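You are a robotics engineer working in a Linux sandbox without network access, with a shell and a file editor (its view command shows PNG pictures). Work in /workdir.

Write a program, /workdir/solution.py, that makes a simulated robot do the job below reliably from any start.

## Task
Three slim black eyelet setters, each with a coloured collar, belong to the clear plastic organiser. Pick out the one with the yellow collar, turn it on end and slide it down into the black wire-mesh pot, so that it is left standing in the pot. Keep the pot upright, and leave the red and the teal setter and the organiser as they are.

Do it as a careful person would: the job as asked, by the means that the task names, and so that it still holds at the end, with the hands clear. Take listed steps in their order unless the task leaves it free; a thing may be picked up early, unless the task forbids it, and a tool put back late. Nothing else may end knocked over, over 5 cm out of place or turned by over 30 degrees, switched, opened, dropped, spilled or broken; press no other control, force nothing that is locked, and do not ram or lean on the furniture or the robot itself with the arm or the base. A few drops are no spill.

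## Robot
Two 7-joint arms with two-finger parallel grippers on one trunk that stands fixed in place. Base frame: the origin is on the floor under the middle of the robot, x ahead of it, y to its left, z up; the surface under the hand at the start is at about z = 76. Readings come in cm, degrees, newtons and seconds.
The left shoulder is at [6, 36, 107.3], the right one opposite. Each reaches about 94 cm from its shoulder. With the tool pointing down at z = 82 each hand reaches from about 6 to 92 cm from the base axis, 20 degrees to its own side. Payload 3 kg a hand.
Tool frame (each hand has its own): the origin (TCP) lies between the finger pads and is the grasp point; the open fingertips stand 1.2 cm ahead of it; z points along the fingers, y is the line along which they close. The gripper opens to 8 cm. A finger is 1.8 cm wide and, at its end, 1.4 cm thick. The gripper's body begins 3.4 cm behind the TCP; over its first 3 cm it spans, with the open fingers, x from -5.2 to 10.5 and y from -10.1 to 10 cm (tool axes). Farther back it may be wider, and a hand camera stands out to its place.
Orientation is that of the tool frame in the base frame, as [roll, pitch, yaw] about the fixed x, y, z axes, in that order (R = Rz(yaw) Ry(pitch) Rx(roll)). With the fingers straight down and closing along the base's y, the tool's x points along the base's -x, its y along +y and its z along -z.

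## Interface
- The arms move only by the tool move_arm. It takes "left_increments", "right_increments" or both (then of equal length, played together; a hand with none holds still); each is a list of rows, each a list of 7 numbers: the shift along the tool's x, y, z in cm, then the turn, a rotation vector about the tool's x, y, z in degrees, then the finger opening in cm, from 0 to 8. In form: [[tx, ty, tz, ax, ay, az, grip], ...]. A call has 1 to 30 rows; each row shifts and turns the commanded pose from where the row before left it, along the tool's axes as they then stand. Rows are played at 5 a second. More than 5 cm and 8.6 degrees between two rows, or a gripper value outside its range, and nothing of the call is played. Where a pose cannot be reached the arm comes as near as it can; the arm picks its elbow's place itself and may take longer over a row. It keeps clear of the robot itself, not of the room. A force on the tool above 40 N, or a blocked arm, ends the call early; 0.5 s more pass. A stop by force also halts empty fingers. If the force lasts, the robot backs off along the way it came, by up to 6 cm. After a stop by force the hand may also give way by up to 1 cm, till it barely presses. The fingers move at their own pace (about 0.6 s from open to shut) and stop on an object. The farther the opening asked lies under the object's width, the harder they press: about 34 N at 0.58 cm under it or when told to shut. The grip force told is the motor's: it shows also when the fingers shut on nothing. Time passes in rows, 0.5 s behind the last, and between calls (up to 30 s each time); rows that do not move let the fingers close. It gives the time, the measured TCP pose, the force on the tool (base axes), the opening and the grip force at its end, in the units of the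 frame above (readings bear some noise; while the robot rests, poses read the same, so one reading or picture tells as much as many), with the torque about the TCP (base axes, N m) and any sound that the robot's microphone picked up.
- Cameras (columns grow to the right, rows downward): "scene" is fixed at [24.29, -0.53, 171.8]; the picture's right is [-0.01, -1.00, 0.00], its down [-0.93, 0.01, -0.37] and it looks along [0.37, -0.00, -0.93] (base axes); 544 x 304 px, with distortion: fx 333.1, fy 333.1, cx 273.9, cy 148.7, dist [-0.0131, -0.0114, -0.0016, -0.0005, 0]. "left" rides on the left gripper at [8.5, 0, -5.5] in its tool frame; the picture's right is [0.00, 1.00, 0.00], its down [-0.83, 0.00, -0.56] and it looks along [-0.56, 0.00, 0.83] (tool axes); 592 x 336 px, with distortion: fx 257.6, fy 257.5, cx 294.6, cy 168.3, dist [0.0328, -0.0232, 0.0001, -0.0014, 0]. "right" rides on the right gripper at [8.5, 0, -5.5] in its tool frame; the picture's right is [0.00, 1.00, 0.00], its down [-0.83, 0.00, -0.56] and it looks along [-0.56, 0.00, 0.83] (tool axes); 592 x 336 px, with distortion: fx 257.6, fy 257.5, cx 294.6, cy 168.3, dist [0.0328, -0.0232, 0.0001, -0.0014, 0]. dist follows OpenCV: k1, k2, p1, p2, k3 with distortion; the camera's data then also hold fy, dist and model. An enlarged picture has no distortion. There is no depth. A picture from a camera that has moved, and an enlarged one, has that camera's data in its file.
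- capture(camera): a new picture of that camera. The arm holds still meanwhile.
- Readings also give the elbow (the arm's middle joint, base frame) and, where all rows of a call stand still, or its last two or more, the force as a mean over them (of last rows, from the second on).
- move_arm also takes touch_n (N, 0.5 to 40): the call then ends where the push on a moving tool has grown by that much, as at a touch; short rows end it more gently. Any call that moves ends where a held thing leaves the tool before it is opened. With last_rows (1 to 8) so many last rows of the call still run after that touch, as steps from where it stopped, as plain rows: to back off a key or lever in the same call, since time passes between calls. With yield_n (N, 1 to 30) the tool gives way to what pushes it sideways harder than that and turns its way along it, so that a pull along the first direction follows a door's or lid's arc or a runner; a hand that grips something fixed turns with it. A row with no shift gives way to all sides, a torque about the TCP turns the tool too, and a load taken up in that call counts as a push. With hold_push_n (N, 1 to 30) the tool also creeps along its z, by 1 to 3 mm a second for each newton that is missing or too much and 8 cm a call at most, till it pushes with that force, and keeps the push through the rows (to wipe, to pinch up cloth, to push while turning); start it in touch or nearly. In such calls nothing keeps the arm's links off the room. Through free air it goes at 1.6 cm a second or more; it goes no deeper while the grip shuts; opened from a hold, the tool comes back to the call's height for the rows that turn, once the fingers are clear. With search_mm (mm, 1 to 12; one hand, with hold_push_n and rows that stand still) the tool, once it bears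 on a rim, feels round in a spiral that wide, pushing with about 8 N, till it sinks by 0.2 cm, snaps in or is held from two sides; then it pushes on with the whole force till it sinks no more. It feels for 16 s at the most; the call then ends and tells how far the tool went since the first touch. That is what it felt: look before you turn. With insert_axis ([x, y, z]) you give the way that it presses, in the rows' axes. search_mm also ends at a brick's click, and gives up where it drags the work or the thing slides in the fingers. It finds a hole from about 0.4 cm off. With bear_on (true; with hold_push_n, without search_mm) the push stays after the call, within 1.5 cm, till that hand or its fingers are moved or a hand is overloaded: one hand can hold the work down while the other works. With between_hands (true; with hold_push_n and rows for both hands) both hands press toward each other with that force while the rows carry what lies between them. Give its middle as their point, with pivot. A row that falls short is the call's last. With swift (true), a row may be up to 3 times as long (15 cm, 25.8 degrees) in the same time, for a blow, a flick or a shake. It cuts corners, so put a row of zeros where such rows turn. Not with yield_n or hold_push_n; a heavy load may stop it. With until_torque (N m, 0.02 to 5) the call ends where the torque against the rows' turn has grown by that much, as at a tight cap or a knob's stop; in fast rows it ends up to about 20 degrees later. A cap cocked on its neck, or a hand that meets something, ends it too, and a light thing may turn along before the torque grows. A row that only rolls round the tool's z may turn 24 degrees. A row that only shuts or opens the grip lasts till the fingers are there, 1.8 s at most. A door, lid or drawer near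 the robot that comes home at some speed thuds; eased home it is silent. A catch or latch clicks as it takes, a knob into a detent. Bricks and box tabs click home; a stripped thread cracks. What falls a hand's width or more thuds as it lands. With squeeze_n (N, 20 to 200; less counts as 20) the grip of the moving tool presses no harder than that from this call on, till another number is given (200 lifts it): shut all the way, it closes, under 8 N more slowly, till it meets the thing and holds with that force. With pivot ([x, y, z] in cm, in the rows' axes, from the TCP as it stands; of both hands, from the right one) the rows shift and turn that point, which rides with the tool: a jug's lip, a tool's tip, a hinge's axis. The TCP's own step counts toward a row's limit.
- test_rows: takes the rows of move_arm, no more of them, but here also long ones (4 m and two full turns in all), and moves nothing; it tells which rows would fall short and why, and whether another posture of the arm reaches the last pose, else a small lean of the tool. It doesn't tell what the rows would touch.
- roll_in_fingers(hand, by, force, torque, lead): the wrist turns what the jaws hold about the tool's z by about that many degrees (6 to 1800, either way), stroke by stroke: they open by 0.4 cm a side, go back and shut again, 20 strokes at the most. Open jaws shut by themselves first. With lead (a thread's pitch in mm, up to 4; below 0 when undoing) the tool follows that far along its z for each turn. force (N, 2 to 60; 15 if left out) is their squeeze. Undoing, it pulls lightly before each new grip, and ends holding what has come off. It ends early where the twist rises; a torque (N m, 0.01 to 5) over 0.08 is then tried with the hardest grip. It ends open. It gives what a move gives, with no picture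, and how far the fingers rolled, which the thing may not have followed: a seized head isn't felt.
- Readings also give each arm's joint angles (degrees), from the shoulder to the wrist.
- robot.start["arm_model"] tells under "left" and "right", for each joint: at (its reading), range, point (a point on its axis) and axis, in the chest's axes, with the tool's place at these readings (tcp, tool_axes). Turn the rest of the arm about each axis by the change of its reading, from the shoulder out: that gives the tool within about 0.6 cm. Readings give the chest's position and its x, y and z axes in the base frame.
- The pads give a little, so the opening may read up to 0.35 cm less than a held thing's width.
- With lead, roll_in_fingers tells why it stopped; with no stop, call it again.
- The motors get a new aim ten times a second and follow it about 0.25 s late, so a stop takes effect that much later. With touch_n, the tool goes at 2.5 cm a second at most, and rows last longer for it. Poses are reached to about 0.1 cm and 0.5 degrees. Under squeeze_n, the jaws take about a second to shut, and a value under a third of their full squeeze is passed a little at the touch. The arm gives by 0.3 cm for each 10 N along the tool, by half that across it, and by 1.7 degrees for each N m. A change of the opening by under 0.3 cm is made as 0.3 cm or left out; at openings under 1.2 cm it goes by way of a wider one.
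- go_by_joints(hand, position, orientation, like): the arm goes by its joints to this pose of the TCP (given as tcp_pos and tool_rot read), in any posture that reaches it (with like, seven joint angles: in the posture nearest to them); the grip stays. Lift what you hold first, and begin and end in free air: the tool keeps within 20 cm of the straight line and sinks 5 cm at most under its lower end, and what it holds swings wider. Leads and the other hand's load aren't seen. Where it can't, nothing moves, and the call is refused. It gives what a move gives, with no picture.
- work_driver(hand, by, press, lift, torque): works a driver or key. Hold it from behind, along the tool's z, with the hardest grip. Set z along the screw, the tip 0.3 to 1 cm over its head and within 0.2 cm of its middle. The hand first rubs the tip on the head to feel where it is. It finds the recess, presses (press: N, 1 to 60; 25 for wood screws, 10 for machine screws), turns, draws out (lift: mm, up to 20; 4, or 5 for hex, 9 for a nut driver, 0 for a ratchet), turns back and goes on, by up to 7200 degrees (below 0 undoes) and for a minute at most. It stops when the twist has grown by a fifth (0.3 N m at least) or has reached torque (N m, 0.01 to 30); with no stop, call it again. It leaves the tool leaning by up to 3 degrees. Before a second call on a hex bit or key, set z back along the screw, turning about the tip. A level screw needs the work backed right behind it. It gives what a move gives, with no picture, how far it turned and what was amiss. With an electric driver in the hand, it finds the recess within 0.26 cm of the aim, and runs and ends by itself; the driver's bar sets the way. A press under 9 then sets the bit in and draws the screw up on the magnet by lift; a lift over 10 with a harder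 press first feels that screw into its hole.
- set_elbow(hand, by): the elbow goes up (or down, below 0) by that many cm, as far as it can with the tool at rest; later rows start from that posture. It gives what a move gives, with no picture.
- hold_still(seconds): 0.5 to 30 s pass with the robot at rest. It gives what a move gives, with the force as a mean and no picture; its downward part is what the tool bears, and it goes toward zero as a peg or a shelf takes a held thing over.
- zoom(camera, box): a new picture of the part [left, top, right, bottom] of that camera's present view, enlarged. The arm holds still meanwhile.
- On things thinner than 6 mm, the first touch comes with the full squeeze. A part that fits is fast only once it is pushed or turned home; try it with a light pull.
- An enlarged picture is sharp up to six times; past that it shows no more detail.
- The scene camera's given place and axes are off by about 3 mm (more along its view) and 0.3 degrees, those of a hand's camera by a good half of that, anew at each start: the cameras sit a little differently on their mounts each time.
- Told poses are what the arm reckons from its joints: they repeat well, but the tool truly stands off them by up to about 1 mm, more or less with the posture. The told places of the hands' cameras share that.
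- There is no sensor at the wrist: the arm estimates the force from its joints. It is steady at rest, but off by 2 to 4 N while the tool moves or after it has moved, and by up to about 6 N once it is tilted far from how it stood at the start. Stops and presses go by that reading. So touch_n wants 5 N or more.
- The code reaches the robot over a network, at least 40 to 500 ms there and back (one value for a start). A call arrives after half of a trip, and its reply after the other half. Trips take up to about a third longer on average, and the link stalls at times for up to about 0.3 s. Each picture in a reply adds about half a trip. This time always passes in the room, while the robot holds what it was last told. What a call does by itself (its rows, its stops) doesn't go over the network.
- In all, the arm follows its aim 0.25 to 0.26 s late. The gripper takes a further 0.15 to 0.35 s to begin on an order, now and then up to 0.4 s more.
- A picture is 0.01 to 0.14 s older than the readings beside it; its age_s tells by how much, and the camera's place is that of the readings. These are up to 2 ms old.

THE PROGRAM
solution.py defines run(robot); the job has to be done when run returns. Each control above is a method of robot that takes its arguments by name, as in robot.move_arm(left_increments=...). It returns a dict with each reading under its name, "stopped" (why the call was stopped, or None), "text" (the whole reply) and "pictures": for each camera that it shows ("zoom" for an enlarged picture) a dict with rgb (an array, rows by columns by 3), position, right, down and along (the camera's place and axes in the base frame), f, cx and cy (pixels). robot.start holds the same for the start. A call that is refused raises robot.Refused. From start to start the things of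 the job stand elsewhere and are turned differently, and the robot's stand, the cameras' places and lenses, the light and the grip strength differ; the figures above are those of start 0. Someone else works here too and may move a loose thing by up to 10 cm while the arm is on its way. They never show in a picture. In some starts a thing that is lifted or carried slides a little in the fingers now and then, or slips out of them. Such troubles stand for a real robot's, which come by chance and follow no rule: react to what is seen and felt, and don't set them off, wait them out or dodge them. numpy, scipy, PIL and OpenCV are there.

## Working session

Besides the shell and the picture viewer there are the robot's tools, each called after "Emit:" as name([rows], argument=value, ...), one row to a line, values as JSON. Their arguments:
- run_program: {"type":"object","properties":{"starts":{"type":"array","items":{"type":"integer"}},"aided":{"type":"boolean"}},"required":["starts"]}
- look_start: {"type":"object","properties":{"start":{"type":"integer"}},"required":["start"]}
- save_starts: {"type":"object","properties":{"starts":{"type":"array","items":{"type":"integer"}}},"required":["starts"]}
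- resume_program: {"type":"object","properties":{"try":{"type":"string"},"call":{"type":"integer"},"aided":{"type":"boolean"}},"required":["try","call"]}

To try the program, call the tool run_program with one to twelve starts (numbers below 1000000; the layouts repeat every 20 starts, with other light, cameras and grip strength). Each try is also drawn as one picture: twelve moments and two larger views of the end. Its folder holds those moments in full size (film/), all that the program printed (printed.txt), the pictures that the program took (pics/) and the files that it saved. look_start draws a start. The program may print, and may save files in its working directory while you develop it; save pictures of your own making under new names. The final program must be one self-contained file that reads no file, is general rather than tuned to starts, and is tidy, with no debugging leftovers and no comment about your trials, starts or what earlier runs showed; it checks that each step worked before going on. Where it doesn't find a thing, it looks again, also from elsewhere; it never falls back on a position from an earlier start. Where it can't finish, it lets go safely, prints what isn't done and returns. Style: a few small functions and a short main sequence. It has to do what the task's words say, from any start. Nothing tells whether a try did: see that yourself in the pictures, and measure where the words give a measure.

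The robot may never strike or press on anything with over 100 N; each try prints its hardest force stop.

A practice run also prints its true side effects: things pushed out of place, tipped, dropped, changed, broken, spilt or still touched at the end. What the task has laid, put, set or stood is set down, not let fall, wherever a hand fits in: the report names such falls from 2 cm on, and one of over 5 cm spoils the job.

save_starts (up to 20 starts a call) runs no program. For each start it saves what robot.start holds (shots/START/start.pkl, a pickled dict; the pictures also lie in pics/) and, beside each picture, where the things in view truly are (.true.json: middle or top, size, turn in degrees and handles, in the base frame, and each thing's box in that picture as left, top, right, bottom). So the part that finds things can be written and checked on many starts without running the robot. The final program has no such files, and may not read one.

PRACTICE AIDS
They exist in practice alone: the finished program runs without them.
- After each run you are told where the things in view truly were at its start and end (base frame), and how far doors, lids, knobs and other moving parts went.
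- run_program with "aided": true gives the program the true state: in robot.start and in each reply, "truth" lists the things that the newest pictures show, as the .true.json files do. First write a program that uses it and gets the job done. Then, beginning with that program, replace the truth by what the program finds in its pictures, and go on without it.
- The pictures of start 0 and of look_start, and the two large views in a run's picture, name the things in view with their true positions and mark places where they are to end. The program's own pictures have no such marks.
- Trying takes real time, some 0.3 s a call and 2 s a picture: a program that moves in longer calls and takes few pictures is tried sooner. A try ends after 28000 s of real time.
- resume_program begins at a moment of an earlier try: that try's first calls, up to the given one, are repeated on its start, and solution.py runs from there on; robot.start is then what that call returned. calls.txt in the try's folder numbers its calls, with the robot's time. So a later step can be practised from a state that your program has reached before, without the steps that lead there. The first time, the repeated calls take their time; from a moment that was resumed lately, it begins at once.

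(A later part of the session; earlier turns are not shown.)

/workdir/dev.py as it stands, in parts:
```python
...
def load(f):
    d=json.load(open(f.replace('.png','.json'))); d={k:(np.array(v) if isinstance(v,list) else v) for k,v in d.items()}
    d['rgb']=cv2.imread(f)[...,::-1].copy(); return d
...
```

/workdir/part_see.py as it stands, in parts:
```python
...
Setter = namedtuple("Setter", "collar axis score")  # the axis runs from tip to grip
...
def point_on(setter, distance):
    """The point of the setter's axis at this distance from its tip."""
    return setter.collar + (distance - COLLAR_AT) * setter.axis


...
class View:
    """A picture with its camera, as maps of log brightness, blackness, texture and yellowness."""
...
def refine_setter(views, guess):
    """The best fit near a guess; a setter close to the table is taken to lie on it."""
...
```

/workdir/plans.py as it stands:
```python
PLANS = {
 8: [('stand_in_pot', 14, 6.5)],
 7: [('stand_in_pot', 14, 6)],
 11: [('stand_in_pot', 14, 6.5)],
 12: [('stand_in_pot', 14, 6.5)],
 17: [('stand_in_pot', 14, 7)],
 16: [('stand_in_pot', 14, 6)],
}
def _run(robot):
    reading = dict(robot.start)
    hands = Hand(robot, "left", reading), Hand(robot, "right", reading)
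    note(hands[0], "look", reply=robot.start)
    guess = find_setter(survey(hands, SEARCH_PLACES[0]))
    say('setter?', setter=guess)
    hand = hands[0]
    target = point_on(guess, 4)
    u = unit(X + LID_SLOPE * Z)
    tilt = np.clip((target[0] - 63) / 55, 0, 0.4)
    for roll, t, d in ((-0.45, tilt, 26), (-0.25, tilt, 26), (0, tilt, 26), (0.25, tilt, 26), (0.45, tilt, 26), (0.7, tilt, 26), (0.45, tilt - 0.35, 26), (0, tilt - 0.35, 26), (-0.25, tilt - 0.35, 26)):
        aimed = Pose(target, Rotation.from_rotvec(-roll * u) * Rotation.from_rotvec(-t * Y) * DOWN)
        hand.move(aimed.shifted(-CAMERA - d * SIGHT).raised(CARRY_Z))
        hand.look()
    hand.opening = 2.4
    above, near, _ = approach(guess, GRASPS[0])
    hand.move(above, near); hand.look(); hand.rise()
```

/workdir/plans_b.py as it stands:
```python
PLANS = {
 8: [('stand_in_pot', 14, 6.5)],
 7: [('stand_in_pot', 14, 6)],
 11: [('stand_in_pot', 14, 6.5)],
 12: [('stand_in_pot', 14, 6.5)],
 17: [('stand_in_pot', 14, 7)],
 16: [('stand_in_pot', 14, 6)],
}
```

Emit:
run_program(starts=[61,74,50,35,27,51,53,25,46,8,5,33], aided=true)

```text
start 61: the program ran to its end; ended at 23 s after 26 calls; force stops 0; side effects: none; picture: runs/021_start61/film.png
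truly, at the start (base frame, cm): yellow eyelet setter middle [86.5, 1.2, 84.0], turned -90.0 degrees; tool pot middle [54.0, -27.4, 80.9], turned -34.0 degrees; gem jar lid middle [67.9, 10.3, 78.2], turned -90.0 degrees; torn envelope middle [69.7, 16.0, 78.2], turned -90.0 degrees; purple gem jar middle [69.2, 10.3, 78.2], turned -90.0 degrees; topaz gem jar middle [71.2, 10.3, 78.2], turned -90.0 degrees; green button middle [69.9, 18.2, 77.4], turned -70.0 degrees; maroon button middle [71.0, 18.2, 77.4], turned -70.0 degrees; amber gem jar middle [73.2, 10.3, 78.2], turned -90.0 degrees; brad box middle [69.9, 16.2, 76.7], turned -90.0 degrees; teal setter grip middle [85.5, 11.5, 83.3], slid to -0.0 (shut 0.0, open 4.0); red eyelet setter middle [87.4, 15.9, 84.2], turned -90.0 degrees; mauve gem jar middle [75.2, 10.3, 78.2], turned -90.0 degrees; teal eyelet setter middle [89.3, 12.4, 85.8], turned 99.0 degrees; red setter grip middle [91.0, 15.9, 86.8], slid to -0.0 (shut 0.0, open 4.0); rose gem jar middle [77.2, 10.3, 78.2], turned -90.0 degrees
truly, at the end (base frame, cm): yellow eyelet setter middle [86.5, 1.2, 84.0], turned -90.0 degrees; tool pot middle [54.0, -27.4, 80.9], turned -34.0 degrees; yellow setter grip middle [90.2, 1.3, 86.5], slid to -0.0 (shut 0.0, open 4.0); organiser lid middle [90.1, 4.9, 85.4], turned to 144.1 degrees (shut 0.0, open 144.0); teal eyelet setter middle [89.3, 12.4, 85.8], turned 99.0 degrees; teal setter grip middle [85.5, 11.5, 83.3], slid to -0.0 (shut 0.0, open 4.0); black star snap box middle [81.3, -0.5, 79.0], turned -90.0 degrees; red setter grip middle [91.0, 15.9, 86.8], slid to -0.0 (shut 0.0, open 4.0); red eyelet setter middle [87.4, 15.9, 84.2], turned -90.0 degrees; bronze flower snap box middle [78.3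, -0.5, 77.3], turned -90.0 degrees; moonstone envelope middle [79.9, -6.0, 77.7], turned -90.0 degrees; beaded wire middle [77.4, 4.9, 76.5], turned -90.0 degrees; navy gem jar middle [79.2, 10.3, 78.2], turned -90.0 degrees; bead organiser middle [75.1, 5.0, 78.7], turned -90.0 degrees; dark bead bag middle [81.4, 10.6, 78.4], turned -90.0 degrees; rose gem jar middle [77.2, 10.3, 78.2], turned -90.0 degrees
truly, parts that move: teal setter grip slides from 0 (shut) to 40 (open) mm: -0 at the start, -0 to -0 on the way, -0 at the end; red setter grip slides from 0 (shut) to 40 (open) mm: -0 at the start, -0 to -0 on the way, -0 at the end; yellow setter grip slides from 0 (shut) to 40 (open) mm: -0 at the start, -0 to -0 on the way, -0 at the end; organiser lid turns from 0 (shut) to 144 (open) degrees: 144.1 at the start, 144.1 to 144.1 on the way, 144.1 at the end

start 74: the program ran to its end; ended at 35 s after 26 calls; force stops 0; side effects: none; picture: runs/021_start74/film.png
truly, at the start (base frame, cm): yellow eyelet setter middle [86.5, 1.2, 84.0], turned -90.0 degrees; tool pot middle [48.7, -20.6, 80.9], turned 165.0 degrees; torn envelope middle [69.7, 16.0, 78.2], turned -90.0 degrees; gem jar lid middle [67.9, 10.3, 78.2], turned -90.0 degrees; green button middle [69.9, 18.2, 77.4], turned -70.0 degrees; purple gem jar middle [69.2, 10.3, 78.2], turned -90.0 degrees; maroon button middle [71.0, 18.2, 77.4], turned -70.0 degrees; brad box middle [69.9, 16.2, 76.7], turned -90.0 degrees; topaz gem jar middle [71.2, 10.3, 78.2], turned -90.0 degrees; amber gem jar middle [73.2, 10.3, 78.2], turned -90.0 degrees; letter charm middle [68.3, 6.6, 76.3], turned -90.0 degrees; mauve gem jar middle [75.2, 10.3, 78.2], turned -90.0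 degrees; seed bead bag middle [78.4, 16.2, 78.8], turned -90.0 degrees; ribbon slide middle [70.7, 4.8, 76.3], turned -90.0 degrees; rose gem jar middle [77.2, 10.3, 78.2], turned -90.0 degrees; leaf charm packet middle [77.5, 16.1, 76.8], turned -90.0 degrees
truly, at the end (base frame, cm): yellow eyelet setter middle [86.5, 1.2, 84.0], turned -90.0 degrees; tool pot middle [48.7, -20.6, 80.9], turned 165.0 degrees; yellow setter grip middle [90.2, 1.3, 86.5], slid to -0.0 (shut 0.0, open 4.0); organiser lid middle [90.1, 4.9, 85.4], turned to 144.1 degrees (shut 0.0, open 144.0); teal eyelet setter middle [89.3, 12.4, 85.8], turned 99.0 degrees; teal setter grip middle [85.5, 11.5, 83.3], slid to -0.0 (shut 0.0, open 4.0); black star snap box middle [81.3, -0.5, 79.0], turned -90.0 degrees; red setter grip middle [91.0, 15.9, 86.8], slid to -0.0 (shut 0.0, open 4.0); red eyelet setter middle [87.4, 15.9, 84.2], turned -90.0 degrees; bronze flower snap box middle [78.3, -0.5, 77.3], turned -90.0 degrees; moonstone envelope middle [79.9, -6.0, 77.7], turned -90.0 degrees; beaded wire middle [77.4, 4.9, 76.5], turned -90.0 degrees; navy gem jar middle [79.2, 10.3, 78.2], turned -90.0 degrees; bead organiser middle [75.1, 5.0, 78.7], turned -90.0 degrees; dark bead bag middle [81.4, 10.6, 78.4], turned -90.0 degrees; rose gem jar middle [77.2, 10.3, 78.2], turned -90.0 degrees
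truly, parts that move: yellow setter grip slides from 0 (shut) to 40 (open) mm: -0 at the start, -0 to -0 on the way, -0 at the end; organiser lid turns from 0 (shut) to 144 (open) degrees: 144.1 at the start, 144.1 to 144.1 on the way, 144.1 at the end; teal setter grip slides from 0 (shut) to 40 (open) mm: -0 at the start, -0 to -0 on the way, -0 at the end; red setter grip slides from 0 (shut) to 40 (open) mm: -0 at the start, -0 to -0 on the way, -0 at the end

start 50: the program ran to its end; ended at 25 s after 26 calls; force stops 0; side effects: none; picture: runs/021_start50/film.png
truly, at the start (base frame, cm): yellow eyelet setter middle [86.5, 6.2, 84.0], turned -90.0 degrees; tool pot middle [57.7, -12.5, 80.9], turned 96.0 degrees; torn envelope middle [69.7, 21.0, 78.2], turned -90.0 degrees; gem jar lid middle [67.9, 15.3, 78.2], turned -90.0 degrees; green button middle [69.9, 23.2, 77.4], turned -70.0 degrees; maroon button middle [71.0, 23.1, 77.4], turned -70.0 degrees; purple gem jar middle [69.2, 15.3, 78.2], turned -90.0 degrees; brad box middle [70.0, 21.2, 76.7], turned -90.0 degrees; eyelet dish middle [75.0, -43.0, 77.2], turned -90.0 degrees; topaz gem jar middle [71.2, 15.3, 78.2], turned -90.0 degrees; setting mat middle [73.0, -23.5, 76.1], turned -89.0 degrees; amber gem jar middle [73.2, 15.3, 78.2], turned -90.0 degrees; mauve gem jar middle [75.2, 15.3, 78.2], turned -90.0 degrees; letter charm middle [68.3, 11.6, 76.3], turned -90.0 degrees; seed bead bag middle [78.4, 21.2, 78.8], turned -90.0 degrees; red eyelet setter middle [87.4, 20.8, 84.2], turned -90.0 degrees
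truly, at the end (base frame, cm): yellow eyelet setter middle [86.5, 6.2, 84.0], turned -90.0 degrees; tool pot middle [57.7, -12.5, 80.9], turned 96.0 degrees; yellow setter grip middle [90.2, 6.2, 86.5], slid to -0.0 (shut 0.0, open 4.0); organiser lid middle [90.1, 9.9, 85.4], turned to 144.1 degrees (shut 0.0, open 144.0); teal eyelet setter middle [89.3, 17.3, 85.8], turned 99.0 degrees; teal setter grip middle [85.5, 16.5, 83.3], slid to -0.0 (shut 0.0, open 4.0); black star snap box middle [81.3, 4.5, 79.0], turned -90.0 degrees; red setter grip middle [91.0, 20.9, 86.8], slid to -0.0 (shut 0.0, open 4.0); red eyelet setter middle [87.4, 20.8, 84.2], turned -90.0 degrees; bronze flower snap box middle [78.3, 4.5, 77.3], turned -90.0 degrees; moonstone envelope middle [79.9, -1.1, 77.7], turned -90.0 degrees; beaded wire middle [77.4, 9.9, 76.5], turned -91.0 degrees; navy gem jar middle [79.2, 15.2, 78.2], turned -90.0 degrees; bead organiser middle [75.1, 10.0, 78.7], turned -90.0 degrees; dark bead bag middle [81.4, 15.5, 78.4], turned -90.0 degrees; rose gem jar middle [77.2, 15.3, 78.2], turned -90.0 degrees
truly, parts that move: teal setter grip slides from 0 (shut) to 40 (open) mm: -0 at the start, -0 to -0 on the way, -0 at the end; yellow setter grip slides from 0 (shut) to 40 (open) mm: -0 at the start, -0 to -0 on the way, -0 at the end; organiser lid turns from 0 (shut) to 144 (open) degrees: 144.1 at the start, 144.1 to 144.1 on the way, 144.1 at the end; red setter grip slides from 0 (shut) to 40 (open) mm: -0 at the start, -0 to -0 on the way, -0 at the end

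start 35: the program ran to its end; ended at 28 s after 26 calls; force stops 0; side effects: none; picture: runs/021_start35/film.png
truly, at the start (base frame, cm): yellow eyelet setter middle [81.5, 11.2, 84.0], turned -90.0 degrees; tool pot middle [38.7, 2.4, 80.9], turned 97.0 degrees; torn envelope middle [64.7, 26.0, 78.2], turned -90.0 degrees; press lever middle [75.1, 64.0, 90.2], turned to -48.0 degrees (shut -48.0, open 1.0); brad box middle [65.0, 26.2, 76.7], turned -90.0 degrees; gem jar lid middle [62.9, 20.3, 78.2], turned -90.0 degrees; red eyelet setter middle [82.4, 25.8, 84.2], turned -90.0 degrees; purple gem jar middle [64.2, 20.3, 78.2], turned -90.0 degrees; topaz gem jar middle [66.2, 20.3, 78.2], turned -90.0 degrees; red setter grip middle [86.0, 25.9, 86.8], slid to -0.0 (shut 0.0, open 4.0); seed bead bag middle [73.4, 26.2, 78.8], turned -90.0 degrees; amber gem jar middle [68.2, 20.3, 78.2], turned -90.0 degrees; setting mat middle [68.0, -18.5, 76.1], turned -89.0 degrees; teal setter grip middle [80.5, 21.5, 83.3], slid to -0.0 (shut 0.0, open 4.0); teal eyelet setter middle [84.3, 22.3, 85.8], turned 99.0 degrees; leaf charm packet middle [72.5, 26.1, 76.8], turned -90.0 degrees
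truly, at the end (base frame, cm): yellow eyelet setter middle [81.5, 11.2, 84.0], turned -90.0 degrees; tool pot middle [38.7, 2.4, 80.9], turned 97.0 degrees; yellow setter grip middle [85.2, 11.2, 86.5], slid to -0.0 (shut 0.0, open 4.0); organiser lid middle [85.1, 14.9, 85.4], turned to 144.1 degrees (shut 0.0, open 144.0); teal eyelet setter middle [84.3, 22.3, 85.8], turned 99.0 degrees; teal setter grip middle [80.5, 21.5, 83.3], slid to -0.0 (shut 0.0, open 4.0); black star snap box middle [76.3, 9.5, 79.0], turned -90.0 degrees; red setter grip middle [86.0, 25.9, 86.8], slid to -0.0 (shut 0.0, open 4.0); red eyelet setter middle [82.4, 25.8, 84.2], turned -90.0 degrees; bronze flower snap box middle [73.3, 9.5, 77.3], turned -90.0 degrees; navy gem jar middle [74.2, 20.2, 78.2], turned -90.0 degrees; beaded wire middle [72.4, 14.9, 76.5], turned -91.0 degrees; moonstone envelope middle [74.9, 3.9, 77.7], turned -90.0 degrees; bead organiser middle [70.1, 15.0, 78.7], turned -90.0 degrees; dark bead bag middle [76.4, 20.5, 78.4], turned -90.0 degrees; rose gem jar middle [72.2, 20.3, 78.2], turned -90.0 degrees
truly, parts that move: press lever turns from -48 (shut) to 1 (open) degrees: -48 at the start, -48 to -48 on the way, -48 at the end; red setter grip slides from 0 (shut) to 40 (open) mm: -0 at the start, -0 to -0 on the way, -0 at the end; teal setter grip slides from 0 (shut) to 40 (open) mm: -0 at the start, -0 to -0 on the way, -0 at the end; yellow setter grip slides from 0 (shut) to 40 (open) mm: -0 at the start, -0 to -0 on the way, -0 at the end; organiser lid turns from 0 (shut) to 144 (open) degrees: 144.1 at the start, 144.1 to 144.1 on the way, 144.1 at the end

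start 27: the program ran to its end; ended at 27 s after 26 calls; force stops 0; side effects: none; picture: runs/021_start27/film.png
truly, at the start (base frame, cm): yellow eyelet setter middle [81.5, 1.2, 84.0], turned -90.0 degrees; tool pot middle [49.5, -12.0, 80.9], turned 61.0 degrees; red eyelet setter middle [82.4, 15.9, 84.2], turned -90.0 degrees; teal setter grip middle [80.5, 11.5, 83.3], slid to -0.0 (shut 0.0, open 4.0); torn envelope middle [64.7, 16.0, 78.2], turned -90.0 degrees; teal eyelet setter middle [84.3, 12.4, 85.8], turned 99.0 degrees; red setter grip middle [86.0, 15.9, 86.8], slid to -0.0 (shut 0.0, open 4.0); gem jar lid middle [62.9, 10.3, 78.2], turned -90.0 degrees; purple gem jar middle [64.2, 10.3, 78.2], turned -90.0 degrees; topaz gem jar middle [66.2, 10.3, 78.2], turned -90.0 degrees; maroon button middle [66.0, 18.2, 77.4], turned -70.0 degrees; green button middle [64.9, 18.2, 77.4], turned -70.0 degrees; amber gem jar middle [68.2, 10.3, 78.2], turned -90.0 degrees; black button middle [67.1, 18.2, 77.3], turned -70.0 degrees; mauve gem jar middle [70.2, 10.3, 78.2], turned -90.0 degrees; brad box middle [64.9, 16.2, 76.7], turned -90.0 degrees
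truly, at the end (base frame, cm): yellow eyelet setter middle [81.5, 1.2, 84.0], turned -90.0 degrees; tool pot middle [49.5, -12.0, 80.9], turned 61.0 degrees; yellow setter grip middle [85.2, 1.3, 86.5], slid to -0.0 (shut 0.0, open 4.0); organiser lid middle [85.1, 4.9, 85.4], turned to 144.1 degrees (shut 0.0, open 144.0); teal eyelet setter middle [84.3, 12.4, 85.8], turned 99.0 degrees; teal setter grip middle [80.5, 11.5, 83.3], slid to -0.0 (shut 0.0, open 4.0); black star snap box middle [76.3, -0.5, 79.0], turned -90.0 degrees; red setter grip middle [86.0, 15.9, 86.8], slid to -0.0 (shut 0.0, open 4.0); red eyelet setter middle [82.4, 15.9, 84.2], turned -90.0 degrees; bronze flower snap box middle [73.3, -0.5, 77.3], turned -90.0 degrees; moonstone envelope middle [74.9, -6.0, 77.7], turned -90.0 degrees; beaded wire middle [72.4, 4.9, 76.5], turned -90.0 degrees; navy gem jar middle [74.2, 10.3, 78.2], turned -90.0 degrees; bead organiser middle [70.1, 5.0, 78.7], turned -90.0 degrees; dark bead bag middle [76.4, 10.6, 78.4], turned -90.0 degrees; rose gem jar middle [72.2, 10.3, 78.2], turned -90.0 degrees
truly, parts that move: teal setter grip slides from 0 (shut) to 40 (open) mm: -0 at the start, -0 to -0 on the way, -0 at the end; red setter grip slides from 0 (shut) to 40 (open) mm: -0 at the start, -0 to -0 on the way, -0 at the end; yellow setter grip slides from 0 (shut) to 40 (open) mm: -0 at the start, -0 to -0 on the way, -0 at the end; organiser lid turns from 0 (shut) to 144 (open) degrees: 144.1 at the start, 144.1 to 144.1 on the way, 144.1 at the end

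start 51: the program ran to its end; ended at 25 s after 26 calls; force stops 0; side effects: none; picture: runs/021_start51/film.png
truly, at the start (base frame, cm): yellow eyelet setter middle [76.5, 1.2, 84.0], turned -90.0 degrees; tool pot middle [48.7, -14.6, 80.9], turned -18.0 degrees; red setter grip middle [81.0, 15.9, 86.8], slid to -0.0 (shut 0.0, open 4.0); red eyelet setter middle [77.4, 15.8, 84.2], turned -90.0 degrees; teal eyelet setter middle [79.3, 12.3, 85.8], turned 99.0 degrees; teal setter grip middle [75.5, 11.5, 83.3], slid to -0.0 (shut 0.0, open 4.0); setting mat middle [63.0, -28.5, 76.1], turned -89.0 degrees; torn envelope middle [59.7, 16.0, 78.2], turned -90.0 degrees; maroon button middle [61.0, 18.1, 77.4], turned -70.0 degrees; black button middle [62.1, 18.1, 77.3], turned -70.0 degrees; green button middle [59.9, 18.2, 77.4], turned -70.0 degrees; seed bead bag middle [68.4, 16.2, 78.8], turned -90.0 degrees; organiser lid middle [80.1, 4.9, 85.4], turned to 144.1 degrees (shut 0.0, open 144.0); topaz gem jar middle [61.2, 10.3, 78.2], turned -90.0 degrees; amber gem jar middle [63.2, 10.3, 78.2], turned -90.0 degrees; purple gem jar middle [59.2, 10.3, 78.2], turned -90.0 degrees
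truly, at the end (base frame, cm): yellow eyelet setter middle [76.5, 1.2, 84.0], turned -90.0 degrees; tool pot middle [48.7, -14.6, 80.9], turned -18.0 degrees; yellow setter grip middle [80.2, 1.2, 86.5], slid to -0.0 (shut 0.0, open 4.0); organiser lid middle [80.1, 4.9, 85.4], turned to 144.1 degrees (shut 0.0, open 144.0); teal eyelet setter middle [79.3, 12.3, 85.8], turned 99.0 degrees; teal setter grip middle [75.5, 11.5, 83.3], slid to -0.0 (shut 0.0, open 4.0); black star snap box middle [71.3, -0.5, 79.0], turned -90.0 degrees; red setter grip middle [81.0, 15.9, 86.8], slid to -0.0 (shut 0.0, open 4.0); red eyelet setter middle [77.4, 15.8, 84.2], turned -90.0 degrees; bronze flower snap box middle [68.3, -0.5, 77.3], turned -90.0 degrees; navy gem jar middle [69.2, 10.2, 78.2], turned -90.0 degrees; beaded wire middle [67.4, 4.9, 76.5], turned -91.0 degrees; moonstone envelope middle [69.9, -6.0, 77.7], turned -90.0 degrees; bead organiser middle [65.1, 5.0, 78.7], turned -90.0 degrees; dark bead bag middle [71.4, 10.6, 78.4], turned -90.0 degrees; rose gem jar middle [67.2, 10.3, 78.2], turned -90.0 degrees
truly, parts that move: red setter grip slides from 0 (shut) to 40 (open) mm: -0 at the start, -0 to -0 on the way, -0 at the end; teal setter grip slides from 0 (shut) to 40 (open) mm: -0 at the start, -0 to -0 on the way, -0 at the end; organiser lid turns from 0 (shut) to 144 (open) degrees: 144.1 at the start, 144.1 to 144.1 on the way, 144.1 at the end; yellow setter grip slides from 0 (shut) to 40 (open) mm: -0 at the start, -0 to -0 on the way, -0 at the end

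start 53: the program ran to its end; ended at 31 s after 26 calls; force stops 0; side effects: none; picture: runs/021_start53/film.png
truly, at the start (base frame, cm): yellow eyelet setter middle [86.5, 6.2, 84.0], turned -90.0 degrees; tool pot middle [50.9, -13.3, 80.9], turned 151.0 degrees; torn envelope middle [69.7, 21.0, 78.2], turned -90.0 degrees; gem jar lid middle [67.9, 15.3, 78.2], turned -90.0 degrees; purple gem jar middle [69.2, 15.3, 78.2], turned -90.0 degrees; green button middle [69.9, 23.2, 77.4], turned -70.0 degrees; maroon button middle [71.0, 23.2, 77.4], turned -70.0 degrees; topaz gem jar middle [71.2, 15.3, 78.2], turned -90.0 degrees; black button middle [72.1, 23.2, 77.3], turned -70.0 degrees; brad box middle [69.9, 21.2, 76.7], turned -90.0 degrees; amber gem jar middle [73.2, 15.3, 78.2], turned -90.0 degrees; mauve gem jar middle [75.2, 15.3, 78.2], turned -90.0 degrees; teal setter grip middle [85.5, 16.5, 83.3], slid to -0.0 (shut 0.0, open 4.0); red eyelet setter middle [87.4, 20.9, 84.2], turned -90.0 degrees; seed bead bag middle [78.4, 21.2, 78.8], turned -90.0 degrees; rose gem jar middle [77.2, 15.3, 78.2], turned -90.0 degrees
truly, at the end (base frame, cm): yellow eyelet setter middle [86.5, 6.2, 84.0], turned -90.0 degrees; tool pot middle [50.9, -13.3, 80.9], turned 151.0 degrees; yellow setter grip middle [90.2, 6.3, 86.5], slid to -0.0 (shut 0.0, open 4.0); organiser lid middle [90.1, 9.9, 85.4], turned to 144.1 degrees (shut 0.0, open 144.0); teal eyelet setter middle [89.3, 17.4, 85.8], turned 99.0 degrees; teal setter grip middle [85.5, 16.5, 83.3], slid to -0.0 (shut 0.0, open 4.0); black star snap box middle [81.3, 4.5, 79.0], turned -90.0 degrees; red setter grip middle [91.0, 20.9, 86.8], slid to -0.0 (shut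 0.0, open 4.0); red eyelet setter middle [87.4, 20.9, 84.2], turned -90.0 degrees; bronze flower snap box middle [78.3, 4.5, 77.3], turned -90.0 degrees; navy gem jar middle [79.2, 15.3, 78.2], turned -90.0 degrees; beaded wire middle [77.4, 9.9, 76.5], turned -90.0 degrees; bead organiser middle [75.1, 10.0, 78.7], turned -90.0 degrees; moonstone envelope middle [79.9, -1.0, 77.7], turned -90.0 degrees; dark bead bag middle [81.4, 15.6, 78.4], turned -90.0 degrees; rose gem jar middle [77.2, 15.3, 78.2], turned -90.0 degrees
truly, parts that move: teal setter grip slides from 0 (shut) to 40 (open) mm: -0 at the start, -0 to -0 on the way, -0 at the end; yellow setter grip slides from 0 (shut) to 40 (open) mm: -0 at the start, -0 to -0 on the way, -0 at the end; organiser lid turns from 0 (shut) to 144 (open) degrees: 144.1 at the start, 144.1 to 144.1 on the way, 144.1 at the end; red setter grip slides from 0 (shut) to 40 (open) mm: -0 at the start, -0 to -0 on the way, -0 at the end

start 25: the program ran to its end; ended at 31 s after 26 calls; force stops 0; side effects: none; picture: runs/021_start25/film.png
truly, at the start (base frame, cm): yellow eyelet setter middle [81.5, 11.2, 84.0], turned -90.0 degrees; tool pot middle [52.8, -1.1, 80.9], turned 13.0 degrees; gem jar lid middle [62.9, 20.3, 78.2], turned -90.0 degrees; torn envelope middle [64.7, 26.0, 78.2], turned -90.0 degrees; purple gem jar middle [64.2, 20.3, 78.2], turned -90.0 degrees; maroon button middle [66.0, 28.1, 77.4], turned -70.0 degrees; brad box middle [65.0, 26.2, 76.7], turned -90.0 degrees; topaz gem jar middle [66.2, 20.3, 78.2], turned -90.0 degrees; letter charm middle [63.3, 16.6, 76.3], turned -90.0 degrees; amber gem jar middle [68.2, 20.3, 78.2], turned -90.0 degrees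; ribbon slide middle [65.7, 14.8, 76.3], turned -90.0 degrees; mauve gem jar middle [70.2, 20.3, 78.2], turned -90.0 degrees; setting mat middle [68.0, -18.5, 76.1], turned -89.0 degrees; bead organiser middle [70.1, 15.0, 78.7], turned -90.0 degrees; gold star snap box middle [65.7, 9.5, 77.3], turned -91.0 degrees; rose gem jar middle [72.2, 20.3, 78.2], turned -90.0 degrees
truly, at the end (base frame, cm): yellow eyelet setter middle [81.5, 11.2, 84.0], turned -90.0 degrees; tool pot middle [52.8, -1.1, 80.9], turned 13.0 degrees; yellow setter grip middle [85.2, 11.2, 86.5], slid to -0.0 (shut 0.0, open 4.0); organiser lid middle [85.1, 14.9, 85.4], turned to 144.1 degrees (shut 0.0, open 144.0); teal eyelet setter middle [84.3, 22.3, 85.8], turned 99.0 degrees; teal setter grip middle [80.5, 21.5, 83.3], slid to -0.0 (shut 0.0, open 4.0); black star snap box middle [76.3, 9.5, 79.0], turned -90.0 degrees; red setter grip middle [86.0, 25.9, 86.8], slid to -0.0 (shut 0.0, open 4.0); red eyelet setter middle [82.4, 25.8, 84.2], turned -90.0 degrees; bronze flower snap box middle [73.3, 9.5, 77.3], turned -90.0 degrees; moonstone envelope middle [74.9, 3.9, 77.7], turned -90.0 degrees; bead organiser middle [70.1, 15.0, 78.7], turned -90.0 degrees; beaded wire middle [72.4, 14.9, 76.5], turned -91.0 degrees; navy gem jar middle [74.2, 20.2, 78.2], turned -90.0 degrees; dark bead bag middle [76.4, 20.5, 78.4], turned -90.0 degrees; blue peg charm middle [76.3, 17.1, 76.3], turned -172.0 degrees
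truly, parts that move: yellow setter grip slides from 0 (shut) to 40 (open) mm: -0 at the start, -0 to -0 on the way, -0 at the end; organiser lid turns from 0 (shut) to 144 (open) degrees: 144.1 at the start, 144.1 to 144.1 on the way, 144.1 at the end; teal setter grip slides from 0 (shut) to 40 (open) mm: -0 at the start, -0 to -0 on the way, -0 at the end; red setter grip slides from 0 (shut) to 40 (open) mm: -0 at the start, -0 to -0 on the way, -0 at the end

start 46: the program ran to its end; ended at 31 s after 26 calls; force stops 0; side effects: none; picture: runs/021_start46/film.png
truly, at the start (base frame, cm): yellow eyelet setter middle [76.5, 6.2, 84.0], turned -90.0 degrees; tool pot middle [49.9, -3.5, 80.9], turned 158.0 degrees; gem jar lid middle [57.9, 15.3, 78.2], turned -90.0 degrees; purple gem jar middle [59.2, 15.3, 78.2], turned -90.0 degrees; torn envelope middle [59.7, 21.0, 78.2], turned -90.0 degrees; topaz gem jar middle [61.2, 15.3, 78.2], turned -90.0 degrees; amber gem jar middle [63.2, 15.3, 78.2], turned -90.0 degrees; green button middle [59.9, 23.2, 77.4], turned -70.0 degrees; maroon button middle [61.0, 23.1, 77.4], turned -70.0 degrees; brad box middle [60.0, 21.2, 76.7], turned -90.0 degrees; letter charm middle [58.3, 11.6, 76.3], turned -90.0 degrees; mauve gem jar middle [65.2, 15.3, 78.2], turned -90.0 degrees; eyelet pot lid middle [59.9, -1.1, 78.8], turned -90.0 degrees; ribbon slide middle [60.7, 9.8, 76.3], turned -90.0 degrees; bead organiser middle [65.1, 10.0, 78.7], turned -90.0 degrees; rose gem jar middle [67.2, 15.3, 78.2], turned -90.0 degrees
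truly, at the end (base frame, cm): yellow eyelet setter middle [76.5, 6.2, 84.0], turned -90.0 degrees; tool pot middle [49.9, -3.5, 80.9], turned 158.0 degrees; yellow setter grip middle [80.2, 6.2, 86.5], slid to -0.0 (shut 0.0, open 4.0); organiser lid middle [80.1, 9.9, 85.4], turned to 144.1 degrees (shut 0.0, open 144.0); teal eyelet setter middle [79.3, 17.3, 85.8], turned 99.0 degrees; teal setter grip middle [75.5, 16.5, 83.3], slid to -0.0 (shut 0.0, open 4.0); black star snap box middle [71.3, 4.5, 79.0], turned -90.0 degrees; red setter grip middle [81.0, 20.9, 86.8], slid to -0.0 (shut 0.0, open 4.0); red eyelet setter middle [77.4, 20.8, 84.2], turned -90.0 degrees; bronze flower snap box middle [68.3, 4.5, 77.3], turned -90.0 degrees; moonstone envelope middle [69.9, -1.0, 77.7], turned -90.0 degrees; beaded wire middle [67.4, 9.9, 76.5], turned -91.0 degrees; bead organiser middle [65.1, 10.0, 78.7], turned -90.0 degrees; navy gem jar middle [69.2, 15.2, 78.2], turned -90.0 degrees; dark bead bag middle [71.4, 15.6, 78.4], turned -90.0 degrees; blue peg charm middle [71.3, 12.1, 76.3], turned -172.0 degrees
truly, parts that move: teal setter grip slides from 0 (shut) to 40 (open) mm: -0 at the start, -0 to -0 on the way, -0 at the end; yellow setter grip slides from 0 (shut) to 40 (open) mm: -0 at the start, -0 to -0 on the way, -0 at the end; organiser lid turns from 0 (shut) to 144 (open) degrees: 144.1 at the start, 144.1 to 144.1 on the way, 144.1 at the end; red setter grip slides from 0 (shut) to 40 (open) mm: -0 at the start, -0 to -0 on the way, -0 at the end

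start 8: the program ran to its end; ended at 27 s after 26 calls; force stops 0; side effects: none; picture: runs/021_start8/film.png
truly, at the start (base frame, cm): yellow eyelet setter middle [81.5, 1.2, 84.0], turned -90.0 degrees; tool pot middle [43.1, -13.8, 80.9], turned 76.0 degrees; torn envelope middle [64.7, 16.0, 78.2], turned -90.0 degrees; gem jar lid middle [62.9, 10.3, 78.2], turned -90.0 degrees; purple gem jar middle [64.2, 10.3, 78.2], turned -90.0 degrees; green button middle [64.9, 18.2, 77.4], turned -70.0 degrees; maroon button middle [66.0, 18.2, 77.4], turned -70.0 degrees; topaz gem jar middle [66.2, 10.3, 78.2], turned -90.0 degrees; black button middle [67.1, 18.2, 77.3], turned -70.0 degrees; brad box middle [64.9, 16.2, 76.7], turned -90.0 degrees; amber gem jar middle [68.2, 10.3, 78.2], turned -90.0 degrees; setting mat middle [68.0, -28.5, 76.1], turned -88.0 degrees; red eyelet setter middle [82.4, 15.9, 84.2], turned -90.0 degrees; teal setter grip middle [80.5, 11.5, 83.3], slid to -0.0 (shut 0.0, open 4.0); mauve gem jar middle [70.2, 10.3, 78.2], turned -90.0 degrees; teal eyelet setter middle [84.3, 12.4, 85.8], turned 99.0 degrees
truly, at the end (base frame, cm): yellow eyelet setter middle [81.5, 1.2, 84.0], turned -90.0 degrees; tool pot middle [43.1, -13.8, 80.9], turned 76.0 degrees; yellow setter grip middle [85.2, 1.3, 86.5], slid to -0.0 (shut 0.0, open 4.0); organiser lid middle [85.1, 4.9, 85.4], turned to 144.1 degrees (shut 0.0, open 144.0); teal eyelet setter middle [84.3, 12.4, 85.8], turned 99.0 degrees; teal setter grip middle [80.5, 11.5, 83.3], slid to -0.0 (shut 0.0, open 4.0); black star snap box middle [76.3, -0.5, 79.0], turned -90.0 degrees; red setter grip middle [86.0, 15.9, 86.8], slid to -0.0 (shut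 0.0, open 4.0); red eyelet setter middle [82.4, 15.9, 84.2], turned -90.0 degrees; bronze flower snap box middle [73.3, -0.5, 77.3], turned -90.0 degrees; moonstone envelope middle [74.9, -6.0, 77.7], turned -90.0 degrees; beaded wire middle [72.4, 4.9, 76.5], turned -90.0 degrees; bead organiser middle [70.1, 5.0, 78.7], turned -90.0 degrees; navy gem jar middle [74.2, 10.3, 78.2], turned -90.0 degrees; dark bead bag middle [76.4, 10.6, 78.4], turned -90.0 degrees; rose gem jar middle [72.2, 10.3, 78.2], turned -90.0 degrees
truly, parts that move: teal setter grip slides from 0 (shut) to 40 (open) mm: -0 at the start, -0 to -0 on the way, -0 at the end; red setter grip slides from 0 (shut) to 40 (open) mm: -0 at the start, -0 to -0 on the way, -0 at the end; yellow setter grip slides from 0 (shut) to 40 (open) mm: -0 at the start, -0 to -0 on the way, -0 at the end; organiser lid turns from 0 (shut) to 144 (open) degrees: 144.1 at the start, 144.1 to 144.1 on the way, 144.1 at the end

start 5: the program ran to its end; ended at 36 s after 26 calls; force stops 0; side effects: none; picture: runs/021_start5/film.png
truly, at the start (base frame, cm): yellow eyelet setter middle [81.5, 11.2, 84.0], turned -90.0 degrees; tool pot middle [52.8, -1.1, 80.9], turned 13.0 degrees; setting mat middle [68.0, -18.5, 76.1], turned -89.0 degrees; gem jar lid middle [62.9, 20.3, 78.2], turned -90.0 degrees; purple gem jar middle [64.2, 20.3, 78.2], turned -90.0 degrees; torn envelope middle [64.7, 26.0, 78.2], turned -90.0 degrees; topaz gem jar middle [66.2, 20.3, 78.2], turned -90.0 degrees; amber gem jar middle [68.2, 20.3, 78.2], turned -90.0 degrees; green button middle [64.9, 28.2, 77.4], turned -70.0 degrees; maroon button middle [66.0, 28.1, 77.4], turned -70.0 degrees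; brad box middle [65.0, 26.2, 76.7], turned -90.0 degrees; mauve gem jar middle [70.2, 20.3, 78.2], turned -90.0 degrees; teal setter grip middle [80.5, 21.5, 83.3], slid to -0.0 (shut 0.0, open 4.0); rose gem jar middle [72.2, 20.3, 78.2], turned -90.0 degrees; red eyelet setter middle [82.4, 25.8, 84.2], turned -90.0 degrees; bead organiser middle [70.1, 15.0, 78.7], turned -90.0 degrees
truly, at the end (base frame, cm): yellow eyelet setter middle [81.5, 11.2, 84.0], turned -90.0 degrees; tool pot middle [52.8, -1.1, 80.9], turned 13.0 degrees; yellow setter grip middle [85.2, 11.2, 86.5], slid to -0.0 (shut 0.0, open 4.0); organiser lid middle [85.1, 14.9, 85.4], turned to 144.1 degrees (shut 0.0, open 144.0); teal eyelet setter middle [84.3, 22.3, 85.8], turned 99.0 degrees; teal setter grip middle [80.5, 21.5, 83.3], slid to -0.0 (shut 0.0, open 4.0); black star snap box middle [76.3, 9.5, 79.0], turned -90.0 degrees; red setter grip middle [86.0, 25.9, 86.8], slid to -0.0 (shut 0.0, open 4.0); red eyelet setter middle [82.4, 25.8, 84.2], turned -90.0 degrees; bronze flower snap box middle [73.3, 9.5, 77.3], turned -90.0 degrees; navy gem jar middle [74.2, 20.2, 78.2], turned -90.0 degrees; beaded wire middle [72.4, 14.9, 76.5], turned -91.0 degrees; moonstone envelope middle [74.9, 3.9, 77.7], turned -90.0 degrees; bead organiser middle [70.1, 15.0, 78.7], turned -90.0 degrees; dark bead bag middle [76.4, 20.5, 78.4], turned -90.0 degrees; blue peg charm middle [76.3, 17.1, 76.3], turned -172.0 degrees
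truly, parts that move: teal setter grip slides from 0 (shut) to 40 (open) mm: -0 at the start, -0 to -0 on the way, -0 at the end; yellow setter grip slides from 0 (shut) to 40 (open) mm: -0 at the start, -0 to -0 on the way, -0 at the end; organiser lid turns from 0 (shut) to 144 (open) degrees: 144.1 at the start, 144.1 to 144.1 on the way, 144.1 at the end; red setter grip slides from 0 (shut) to 40 (open) mm: -0 at the start, -0 to -0 on the way, -0 at the end

start 33: the program ran to its end; ended at 27 s after 26 calls; force stops 0; side effects: none; picture: runs/021_start33/film.png
truly, at the start (base frame, cm): yellow eyelet setter middle [86.5, 6.2, 84.0], turned -90.0 degrees; tool pot middle [50.9, -13.3, 80.9], turned 151.0 degrees; setting mat middle [73.0, -23.5, 76.1], turned -88.0 degrees; eyelet dish middle [75.0, -43.0, 77.2], turned -90.0 degrees; purple gem jar middle [69.2, 15.3, 78.2], turned -90.0 degrees; topaz gem jar middle [71.2, 15.3, 78.2], turned -90.0 degrees; torn envelope middle [69.7, 21.0, 78.2], turned -90.0 degrees; amber gem jar middle [73.2, 15.3, 78.2], turned -90.0 degrees; gold star snap box middle [70.7, 4.5, 77.3], turned -91.0 degrees; brad box middle [69.9, 21.2, 76.7], turned -90.0 degrees; maroon button middle [71.0, 23.2, 77.4], turned -70.0 degrees; ribbon slide middle [70.7, 9.8, 76.3], turned -90.0 degrees; eyelet pot lid middle [69.9, -1.1, 78.8], turned -90.0 degrees; mauve gem jar middle [75.2, 15.3, 78.2], turned -90.0 degrees; bead organiser middle [75.1, 10.0, 78.7], turned -90.0 degrees; rose gem jar middle [77.2, 15.3, 78.2], turned -90.0 degrees
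truly, at the end (base frame, cm): yellow eyelet setter middle [86.5, 6.2, 84.0], turned -90.0 degrees; tool pot middle [50.9, -13.3, 80.9], turned 151.0 degrees; yellow setter grip middle [90.2, 6.3, 86.5], slid to -0.0 (shut 0.0, open 4.0); organiser lid middle [90.1, 9.9, 85.4], turned to 144.1 degrees (shut 0.0, open 144.0); teal eyelet setter middle [89.3, 17.4, 85.8], turned 99.0 degrees; teal setter grip middle [85.5, 16.5, 83.3], slid to -0.0 (shut 0.0, open 4.0); red setter grip middle [91.0, 20.9, 86.8], slid to -0.0 (shut 0.0, open 4.0); black star snap box middle [81.3, 4.5, 79.0], turned -90.0 degrees; red eyelet setter middle [87.4, 20.9, 84.2], turned -90.0 degrees; bronze flower snap box middle [78.3, 4.5, 77.3], turned -90.0 degrees; navy gem jar middle [79.2, 15.3, 78.2], turned -90.0 degrees; beaded wire middle [77.4, 9.9, 76.5], turned -90.0 degrees; moonstone envelope middle [79.9, -1.0, 77.7], turned -90.0 degrees; bead organiser middle [75.1, 10.0, 78.7], turned -90.0 degrees; dark bead bag middle [81.4, 15.6, 78.4], turned -90.0 degrees; rose gem jar middle [77.2, 15.3, 78.2], turned -90.0 degrees
truly, parts that move: teal setter grip slides from 0 (shut) to 40 (open) mm: -0 at the start, -0 to -0 on the way, -0 at the end; yellow setter grip slides from 0 (shut) to 40 (open) mm: -0 at the start, -0 to -0 on the way, -0 at the end; organiser lid turns from 0 (shut) to 144 (open) degrees: 144.1 at the start, 144.1 to 144.1 on the way, 144.1 at the end; red setter grip slides from 0 (shut) to 40 (open) mm: -0 at the start, -0 to -0 on the way, -0 at the end
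```

```bash
cd /workdir && cp plans_b.py plans.py && cat > t16.py <<'E'
import glob,pickle,sys,re,numpy as np
from multiprocessing import Pool
exec(open('part_see.py').read())
ax=np.array([np.cos(np.radians(33)),0,np.sin(np.radians(33))]); n=np.array([-ax[2],0,ax[0]])
# 0:-.45 1:-.25 2:0 3:.25 4:.45 5:.7 6:.45up 7:0up 8:-.25up 9:inspect
SETS=eval(sys.argv[1])
def job(d):
    L=pickle.load(open(d+'/log.pkl','rb'))
    V=[View(l['pics']['left']) for l in L[3:]]
    T=np.array(L[-1]['T']['yellow eyelet setter']['centre'])
    g=Setter(T-2.83*ax+[0.2,0.1,-0.2],ax,0)
    out=[]
    for s in SETS:
        f=refine_setter([V[i] for i in s],g); e=point_on(f,4.65)-T
        out.append((e@-n,e@ax,e[1],np.degrees(np.arcsin(f.axis[2])),f.score))
    return out
D=sorted(glob.glob('runs/021_*'))
if __name__=='__main__':
    A=np.array(Pool(6).map(job,D))
    print([d.split('start')[1] for d in D])
    for k,s in enumerate(SETS):
        print(s,' '.join('%+.2f'%v for v in A[:,k,0]),'| mean',A[:,k].mean(0).round(2),'std',A[:,k].std(0).round(2))
E
python t16.py '[(0,4),(1,3),(1,4),(1,5),(2,5),(0,5),(1,5,6),(1,5,7),(1,5,8),(6,8),(1,4,6,8),(0,1,2,3,4,5,6,7,8),(9,),(1,5,9,9)]'; grep -c . runs/021_start61/log.txt; grep ' move' runs/021_start61/log.txt | cut -c1-60; grep ' move' runs/021_start74/log.txt | cut -c1-60 | sed -n 3,5p
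```

```text
['25', '27', '33', '35', '46', '5', '50', '51', '53', '61', '74', '8']
(0, 4) +0.05 +0.04 +0.02 +0.21 +0.05 +0.18 +0.13 +0.16 +0.11 +0.48 +0.18 +0.10 | mean [ 0.14 -0.   -0.1  32.    0.66] std [0.12 0.14 0.16 0.5  0.06]
(1, 3) +0.03 +0.22 +0.23 +0.31 +0.05 +0.29 +0.31 +0.12 +0.06 +0.50 +0.25 +0.12 | mean [ 2.100e-01  1.000e-02 -1.000e-01  3.111e+01  6.600e-01] std [0.13 0.15 0.14 0.89 0.06]
(1, 4) +0.09 +0.07 +0.17 +0.27 +0.05 +0.19 +0.15 +0.13 +0.12 +0.55 +0.19 +0.13 | mean [ 0.18  0.   -0.11 31.59  0.66] std [0.13 0.15 0.15 0.7  0.07]
(1, 5) +0.10 +0.06 +0.19 +0.17 -0.01 +0.13 +0.15 +0.01 +0.10 +0.56 +0.07 +0.13 | mean [ 1.4e-01  1.0e-02 -1.2e-01  3.2e+01  6.4e-01] std [0.14 0.15 0.15 0.45 0.06]
(2, 5) +0.11 -0.01 +0.15 +0.10 +0.03 +0.19 +0.17 +0.08 +0.13 +0.47 +0.07 +0.12 | mean [ 0.14 -0.   -0.12 31.67  0.65] std [0.11 0.14 0.15 0.92 0.06]
(0, 5) +0.08 +0.04 +0.07 +0.14 +0.01 +0.13 +0.13 +0.08 +0.09 +0.27 +0.11 +0.12 | mean [ 1.100e-01 -1.000e-02 -1.200e-01  3.211e+01  6.400e-01] std [0.06 0.13 0.16 0.68 0.06]
(1, 5, 6) +0.05 +0.04 +0.16 +0.16 +0.02 +0.12 +0.17 +0.03 +0.10 +0.45 +0.12 +0.13 | mean [ 1.300e-01 -3.000e-02 -1.200e-01  3.202e+01  6.600e-01] std [0.11 0.14 0.14 0.56 0.06]
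(1, 5, 7) +0.08 +0.06 +0.20 +0.16 -0.02 +0.14 +0.13 -0.00 +0.08 +0.12 +0.07 +0.14 | mean [ 1.000e-01 -2.000e-02 -1.500e-01  3.181e+01  5.800e-01] std [0.06 0.13 0.14 0.79 0.05]
(1, 5, 8) +0.08 +0.00 +0.17 +0.15 +0.02 +0.11 +0.12 -0.00 +0.09 +0.06 +0.08 +0.13 | mean [ 0.08 -0.05 -0.14 31.71  0.61] std [0.05 0.12 0.15 0.89 0.06]
(6, 8) -0.09 +0.08 +0.14 +0.14 +0.09 +0.10 +0.14 +0.10 +0.11 +0.09 +0.32 +0.06 | mean [ 0.11 -0.09 -0.15 33.12  0.62] std [0.09 0.12 0.15 1.12 0.07]
(1, 4, 6, 8) +0.02 +0.07 +0.14 +0.20 +0.07 +0.17 +0.13 +0.10 +0.11 +0.03 +0.17 +0.11 | mean [ 0.11 -0.06 -0.13 31.84  0.64] std [0.05 0.14 0.15 0.89 0.06]
(0, 1, 2, 3, 4, 5, 6, 7, 8) +0.03 +0.04 +0.11 +0.17 +0.05 +0.16 +0.17 +0.11 +0.09 +0.08 +0.17 +0.12 | mean [ 0.11 -0.04 -0.13 31.73  0.62] std [0.05 0.13 0.15 0.79 0.06]
(9,) +0.17 +1.07 +0.36 +0.92 +0.07 +0.77 +0.88 +0.52 +0.14 +0.75 +0.87 +0.24 | mean [ 0.56  0.14 -0.08 33.56  0.75] std [0.34 0.17 0.13 0.71 0.07]
(1, 5, 9, 9) +0.09 +0.12 +0.15 +0.20 +0.01 +0.20 +0.28 +0.10 +0.07 +0.34 +0.20 +0.11 | mean [ 1.600e-01  2.000e-02 -1.000e-01  3.174e+01  6.900e-01] std [0.09 0.13 0.14 0.96 0.06]
29
  1.6 r move [40.0, -40.0, 106.0] err 0.06 0.2 w 8.0 yell[86
  2.7 l move [57.4, 14.0, 106.2] err 0.07 0.1 w 8.0 yell[86.
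  4.2 l move [57.4, -2.0, 106.1] err 0.07 0.2 w 8.0 yell[86.
 10.8 l move [75.1, -6.4, 94.9] err 0.22 0.6 w 8.0 yell[86.5
 12.1 l move [75.2, -5.7, 95.2] err 2.51 8.1 w 8.0 yell[86.5
 13.0 l move [75.3, -5.7, 95.2] err 6.74 22.4 w 8.0 yell[86.
 14.0 l move [75.4, -5.7, 95.3] err 10.87 36.7 w 8.0 yell[86
 14.9 l move [75.4, -5.6, 95.2] err 13.90 47.5 w 8.0 yell[86
 15.8 l move [75.6, -5.6, 95.2] err 17.47 61.6 w 8.0 yell[86
 16.7 l move [75.8, -5.3, 95.3] err 14.45 49.7 w 8.0 yell[86
 18.5 l move [78.6, -0.2, 98.6] err 1.55 4.7 w 8.0 yell[86.5
 19.5 l move [78.4, -0.3, 98.6] err 3.20 11.0 w 8.0 yell[86.
 21.2 l move [83.3, 0.9, 92.0] err 0.13 0.4 w 2.4 yell[86.5,
 22.9 l move [83.3, 0.9, 99.9] err 0.09 0.1 w 2.4 yell[86.5,
  5.6 l move [57.4, -2.0, 106.2] err 0.06 0.2 w 8.0 yell[86.
 11.1 l move [74.9, -6.7, 95.4] err 0.64 1.0 w 8.0 yell[86.5
 13.3 l move [74.7, -3.5, 95.2] err 0.07 0.3 w 8.0 yell[86.5
```

```bash
cd /workdir && sed -i "s#^D=sorted(glob.glob('runs/021_\*'))#D=[d for d in sorted(glob.glob('runs/021_*')) if not d.endswith('61')]; np.set_printoptions(suppress=True)#" t16.py && python t16.py '[(2,5,8),(2,5,7),(2,5,6),(8,5),(7,5),(8,5,3),(8,4,2),(8,2,5,6),(8,5,6)]'
```

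```text
['25', '27', '33', '35', '46', '5', '50', '51', '53', '74', '8']
(2, 5, 8) +0.08 +0.01 +0.16 +0.13 +0.03 +0.14 +0.13 +0.03 +0.13 +0.05 +0.11 | mean [ 0.09 -0.05 -0.13 31.7   0.61] std [0.05 0.11 0.15 0.87 0.06]
(2, 5, 7) +0.11 +0.02 +0.18 +0.17 +0.02 +0.17 +0.17 +0.06 +0.13 +0.07 +0.10 | mean [ 0.11 -0.04 -0.14 31.71  0.58] std [0.06 0.12 0.15 0.73 0.05]
(2, 5, 6) +0.05 +0.01 +0.11 +0.08 +0.03 +0.16 +0.21 +0.10 +0.14 +0.09 +0.09 | mean [ 0.1  -0.05 -0.12 31.78  0.66] std [0.06 0.13 0.15 0.75 0.06]
(8, 5) +0.01 +0.01 +0.16 +0.14 +0.03 +0.12 +0.17 +0.04 +0.15 +0.13 +0.10 | mean [ 0.1  -0.06 -0.15 32.37  0.6 ] std [0.06 0.12 0.16 0.52 0.07]
(7, 5) +0.10 +0.04 +0.24 +0.25 -0.02 +0.18 +0.16 +0.08 +0.17 +0.11 +0.09 | mean [ 0.13 -0.03 -0.17 32.35  0.56] std [0.08 0.13 0.14 0.63 0.05]
(8, 5, 3) +0.03 +0.01 +0.18 +0.17 +0.06 +0.14 +0.19 +0.07 +0.15 +0.14 +0.10 | mean [ 0.11 -0.05 -0.14 31.76  0.61] std [0.06 0.12 0.15 0.78 0.06]
(8, 4, 2) +0.02 +0.04 +0.14 +0.26 +0.10 +0.20 +0.15 +0.20 +0.17 +0.17 +0.08 | mean [ 0.14 -0.04 -0.13 31.38  0.63] std [0.07 0.13 0.15 1.09 0.06]
(8, 2, 5, 6) -0.00 +0.02 +0.13 +0.12 +0.06 +0.14 +0.18 +0.05 +0.13 +0.11 +0.09 | mean [ 0.09 -0.06 -0.13 31.98  0.63] std [0.05 0.12 0.15 0.7  0.06]
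(8, 5, 6) -0.01 -0.01 +0.15 +0.11 +0.05 +0.13 +0.22 +0.06 +0.13 +0.16 +0.10 | mean [ 0.1  -0.08 -0.14 32.6   0.63] std [0.07 0.13 0.15 0.44 0.06]
```

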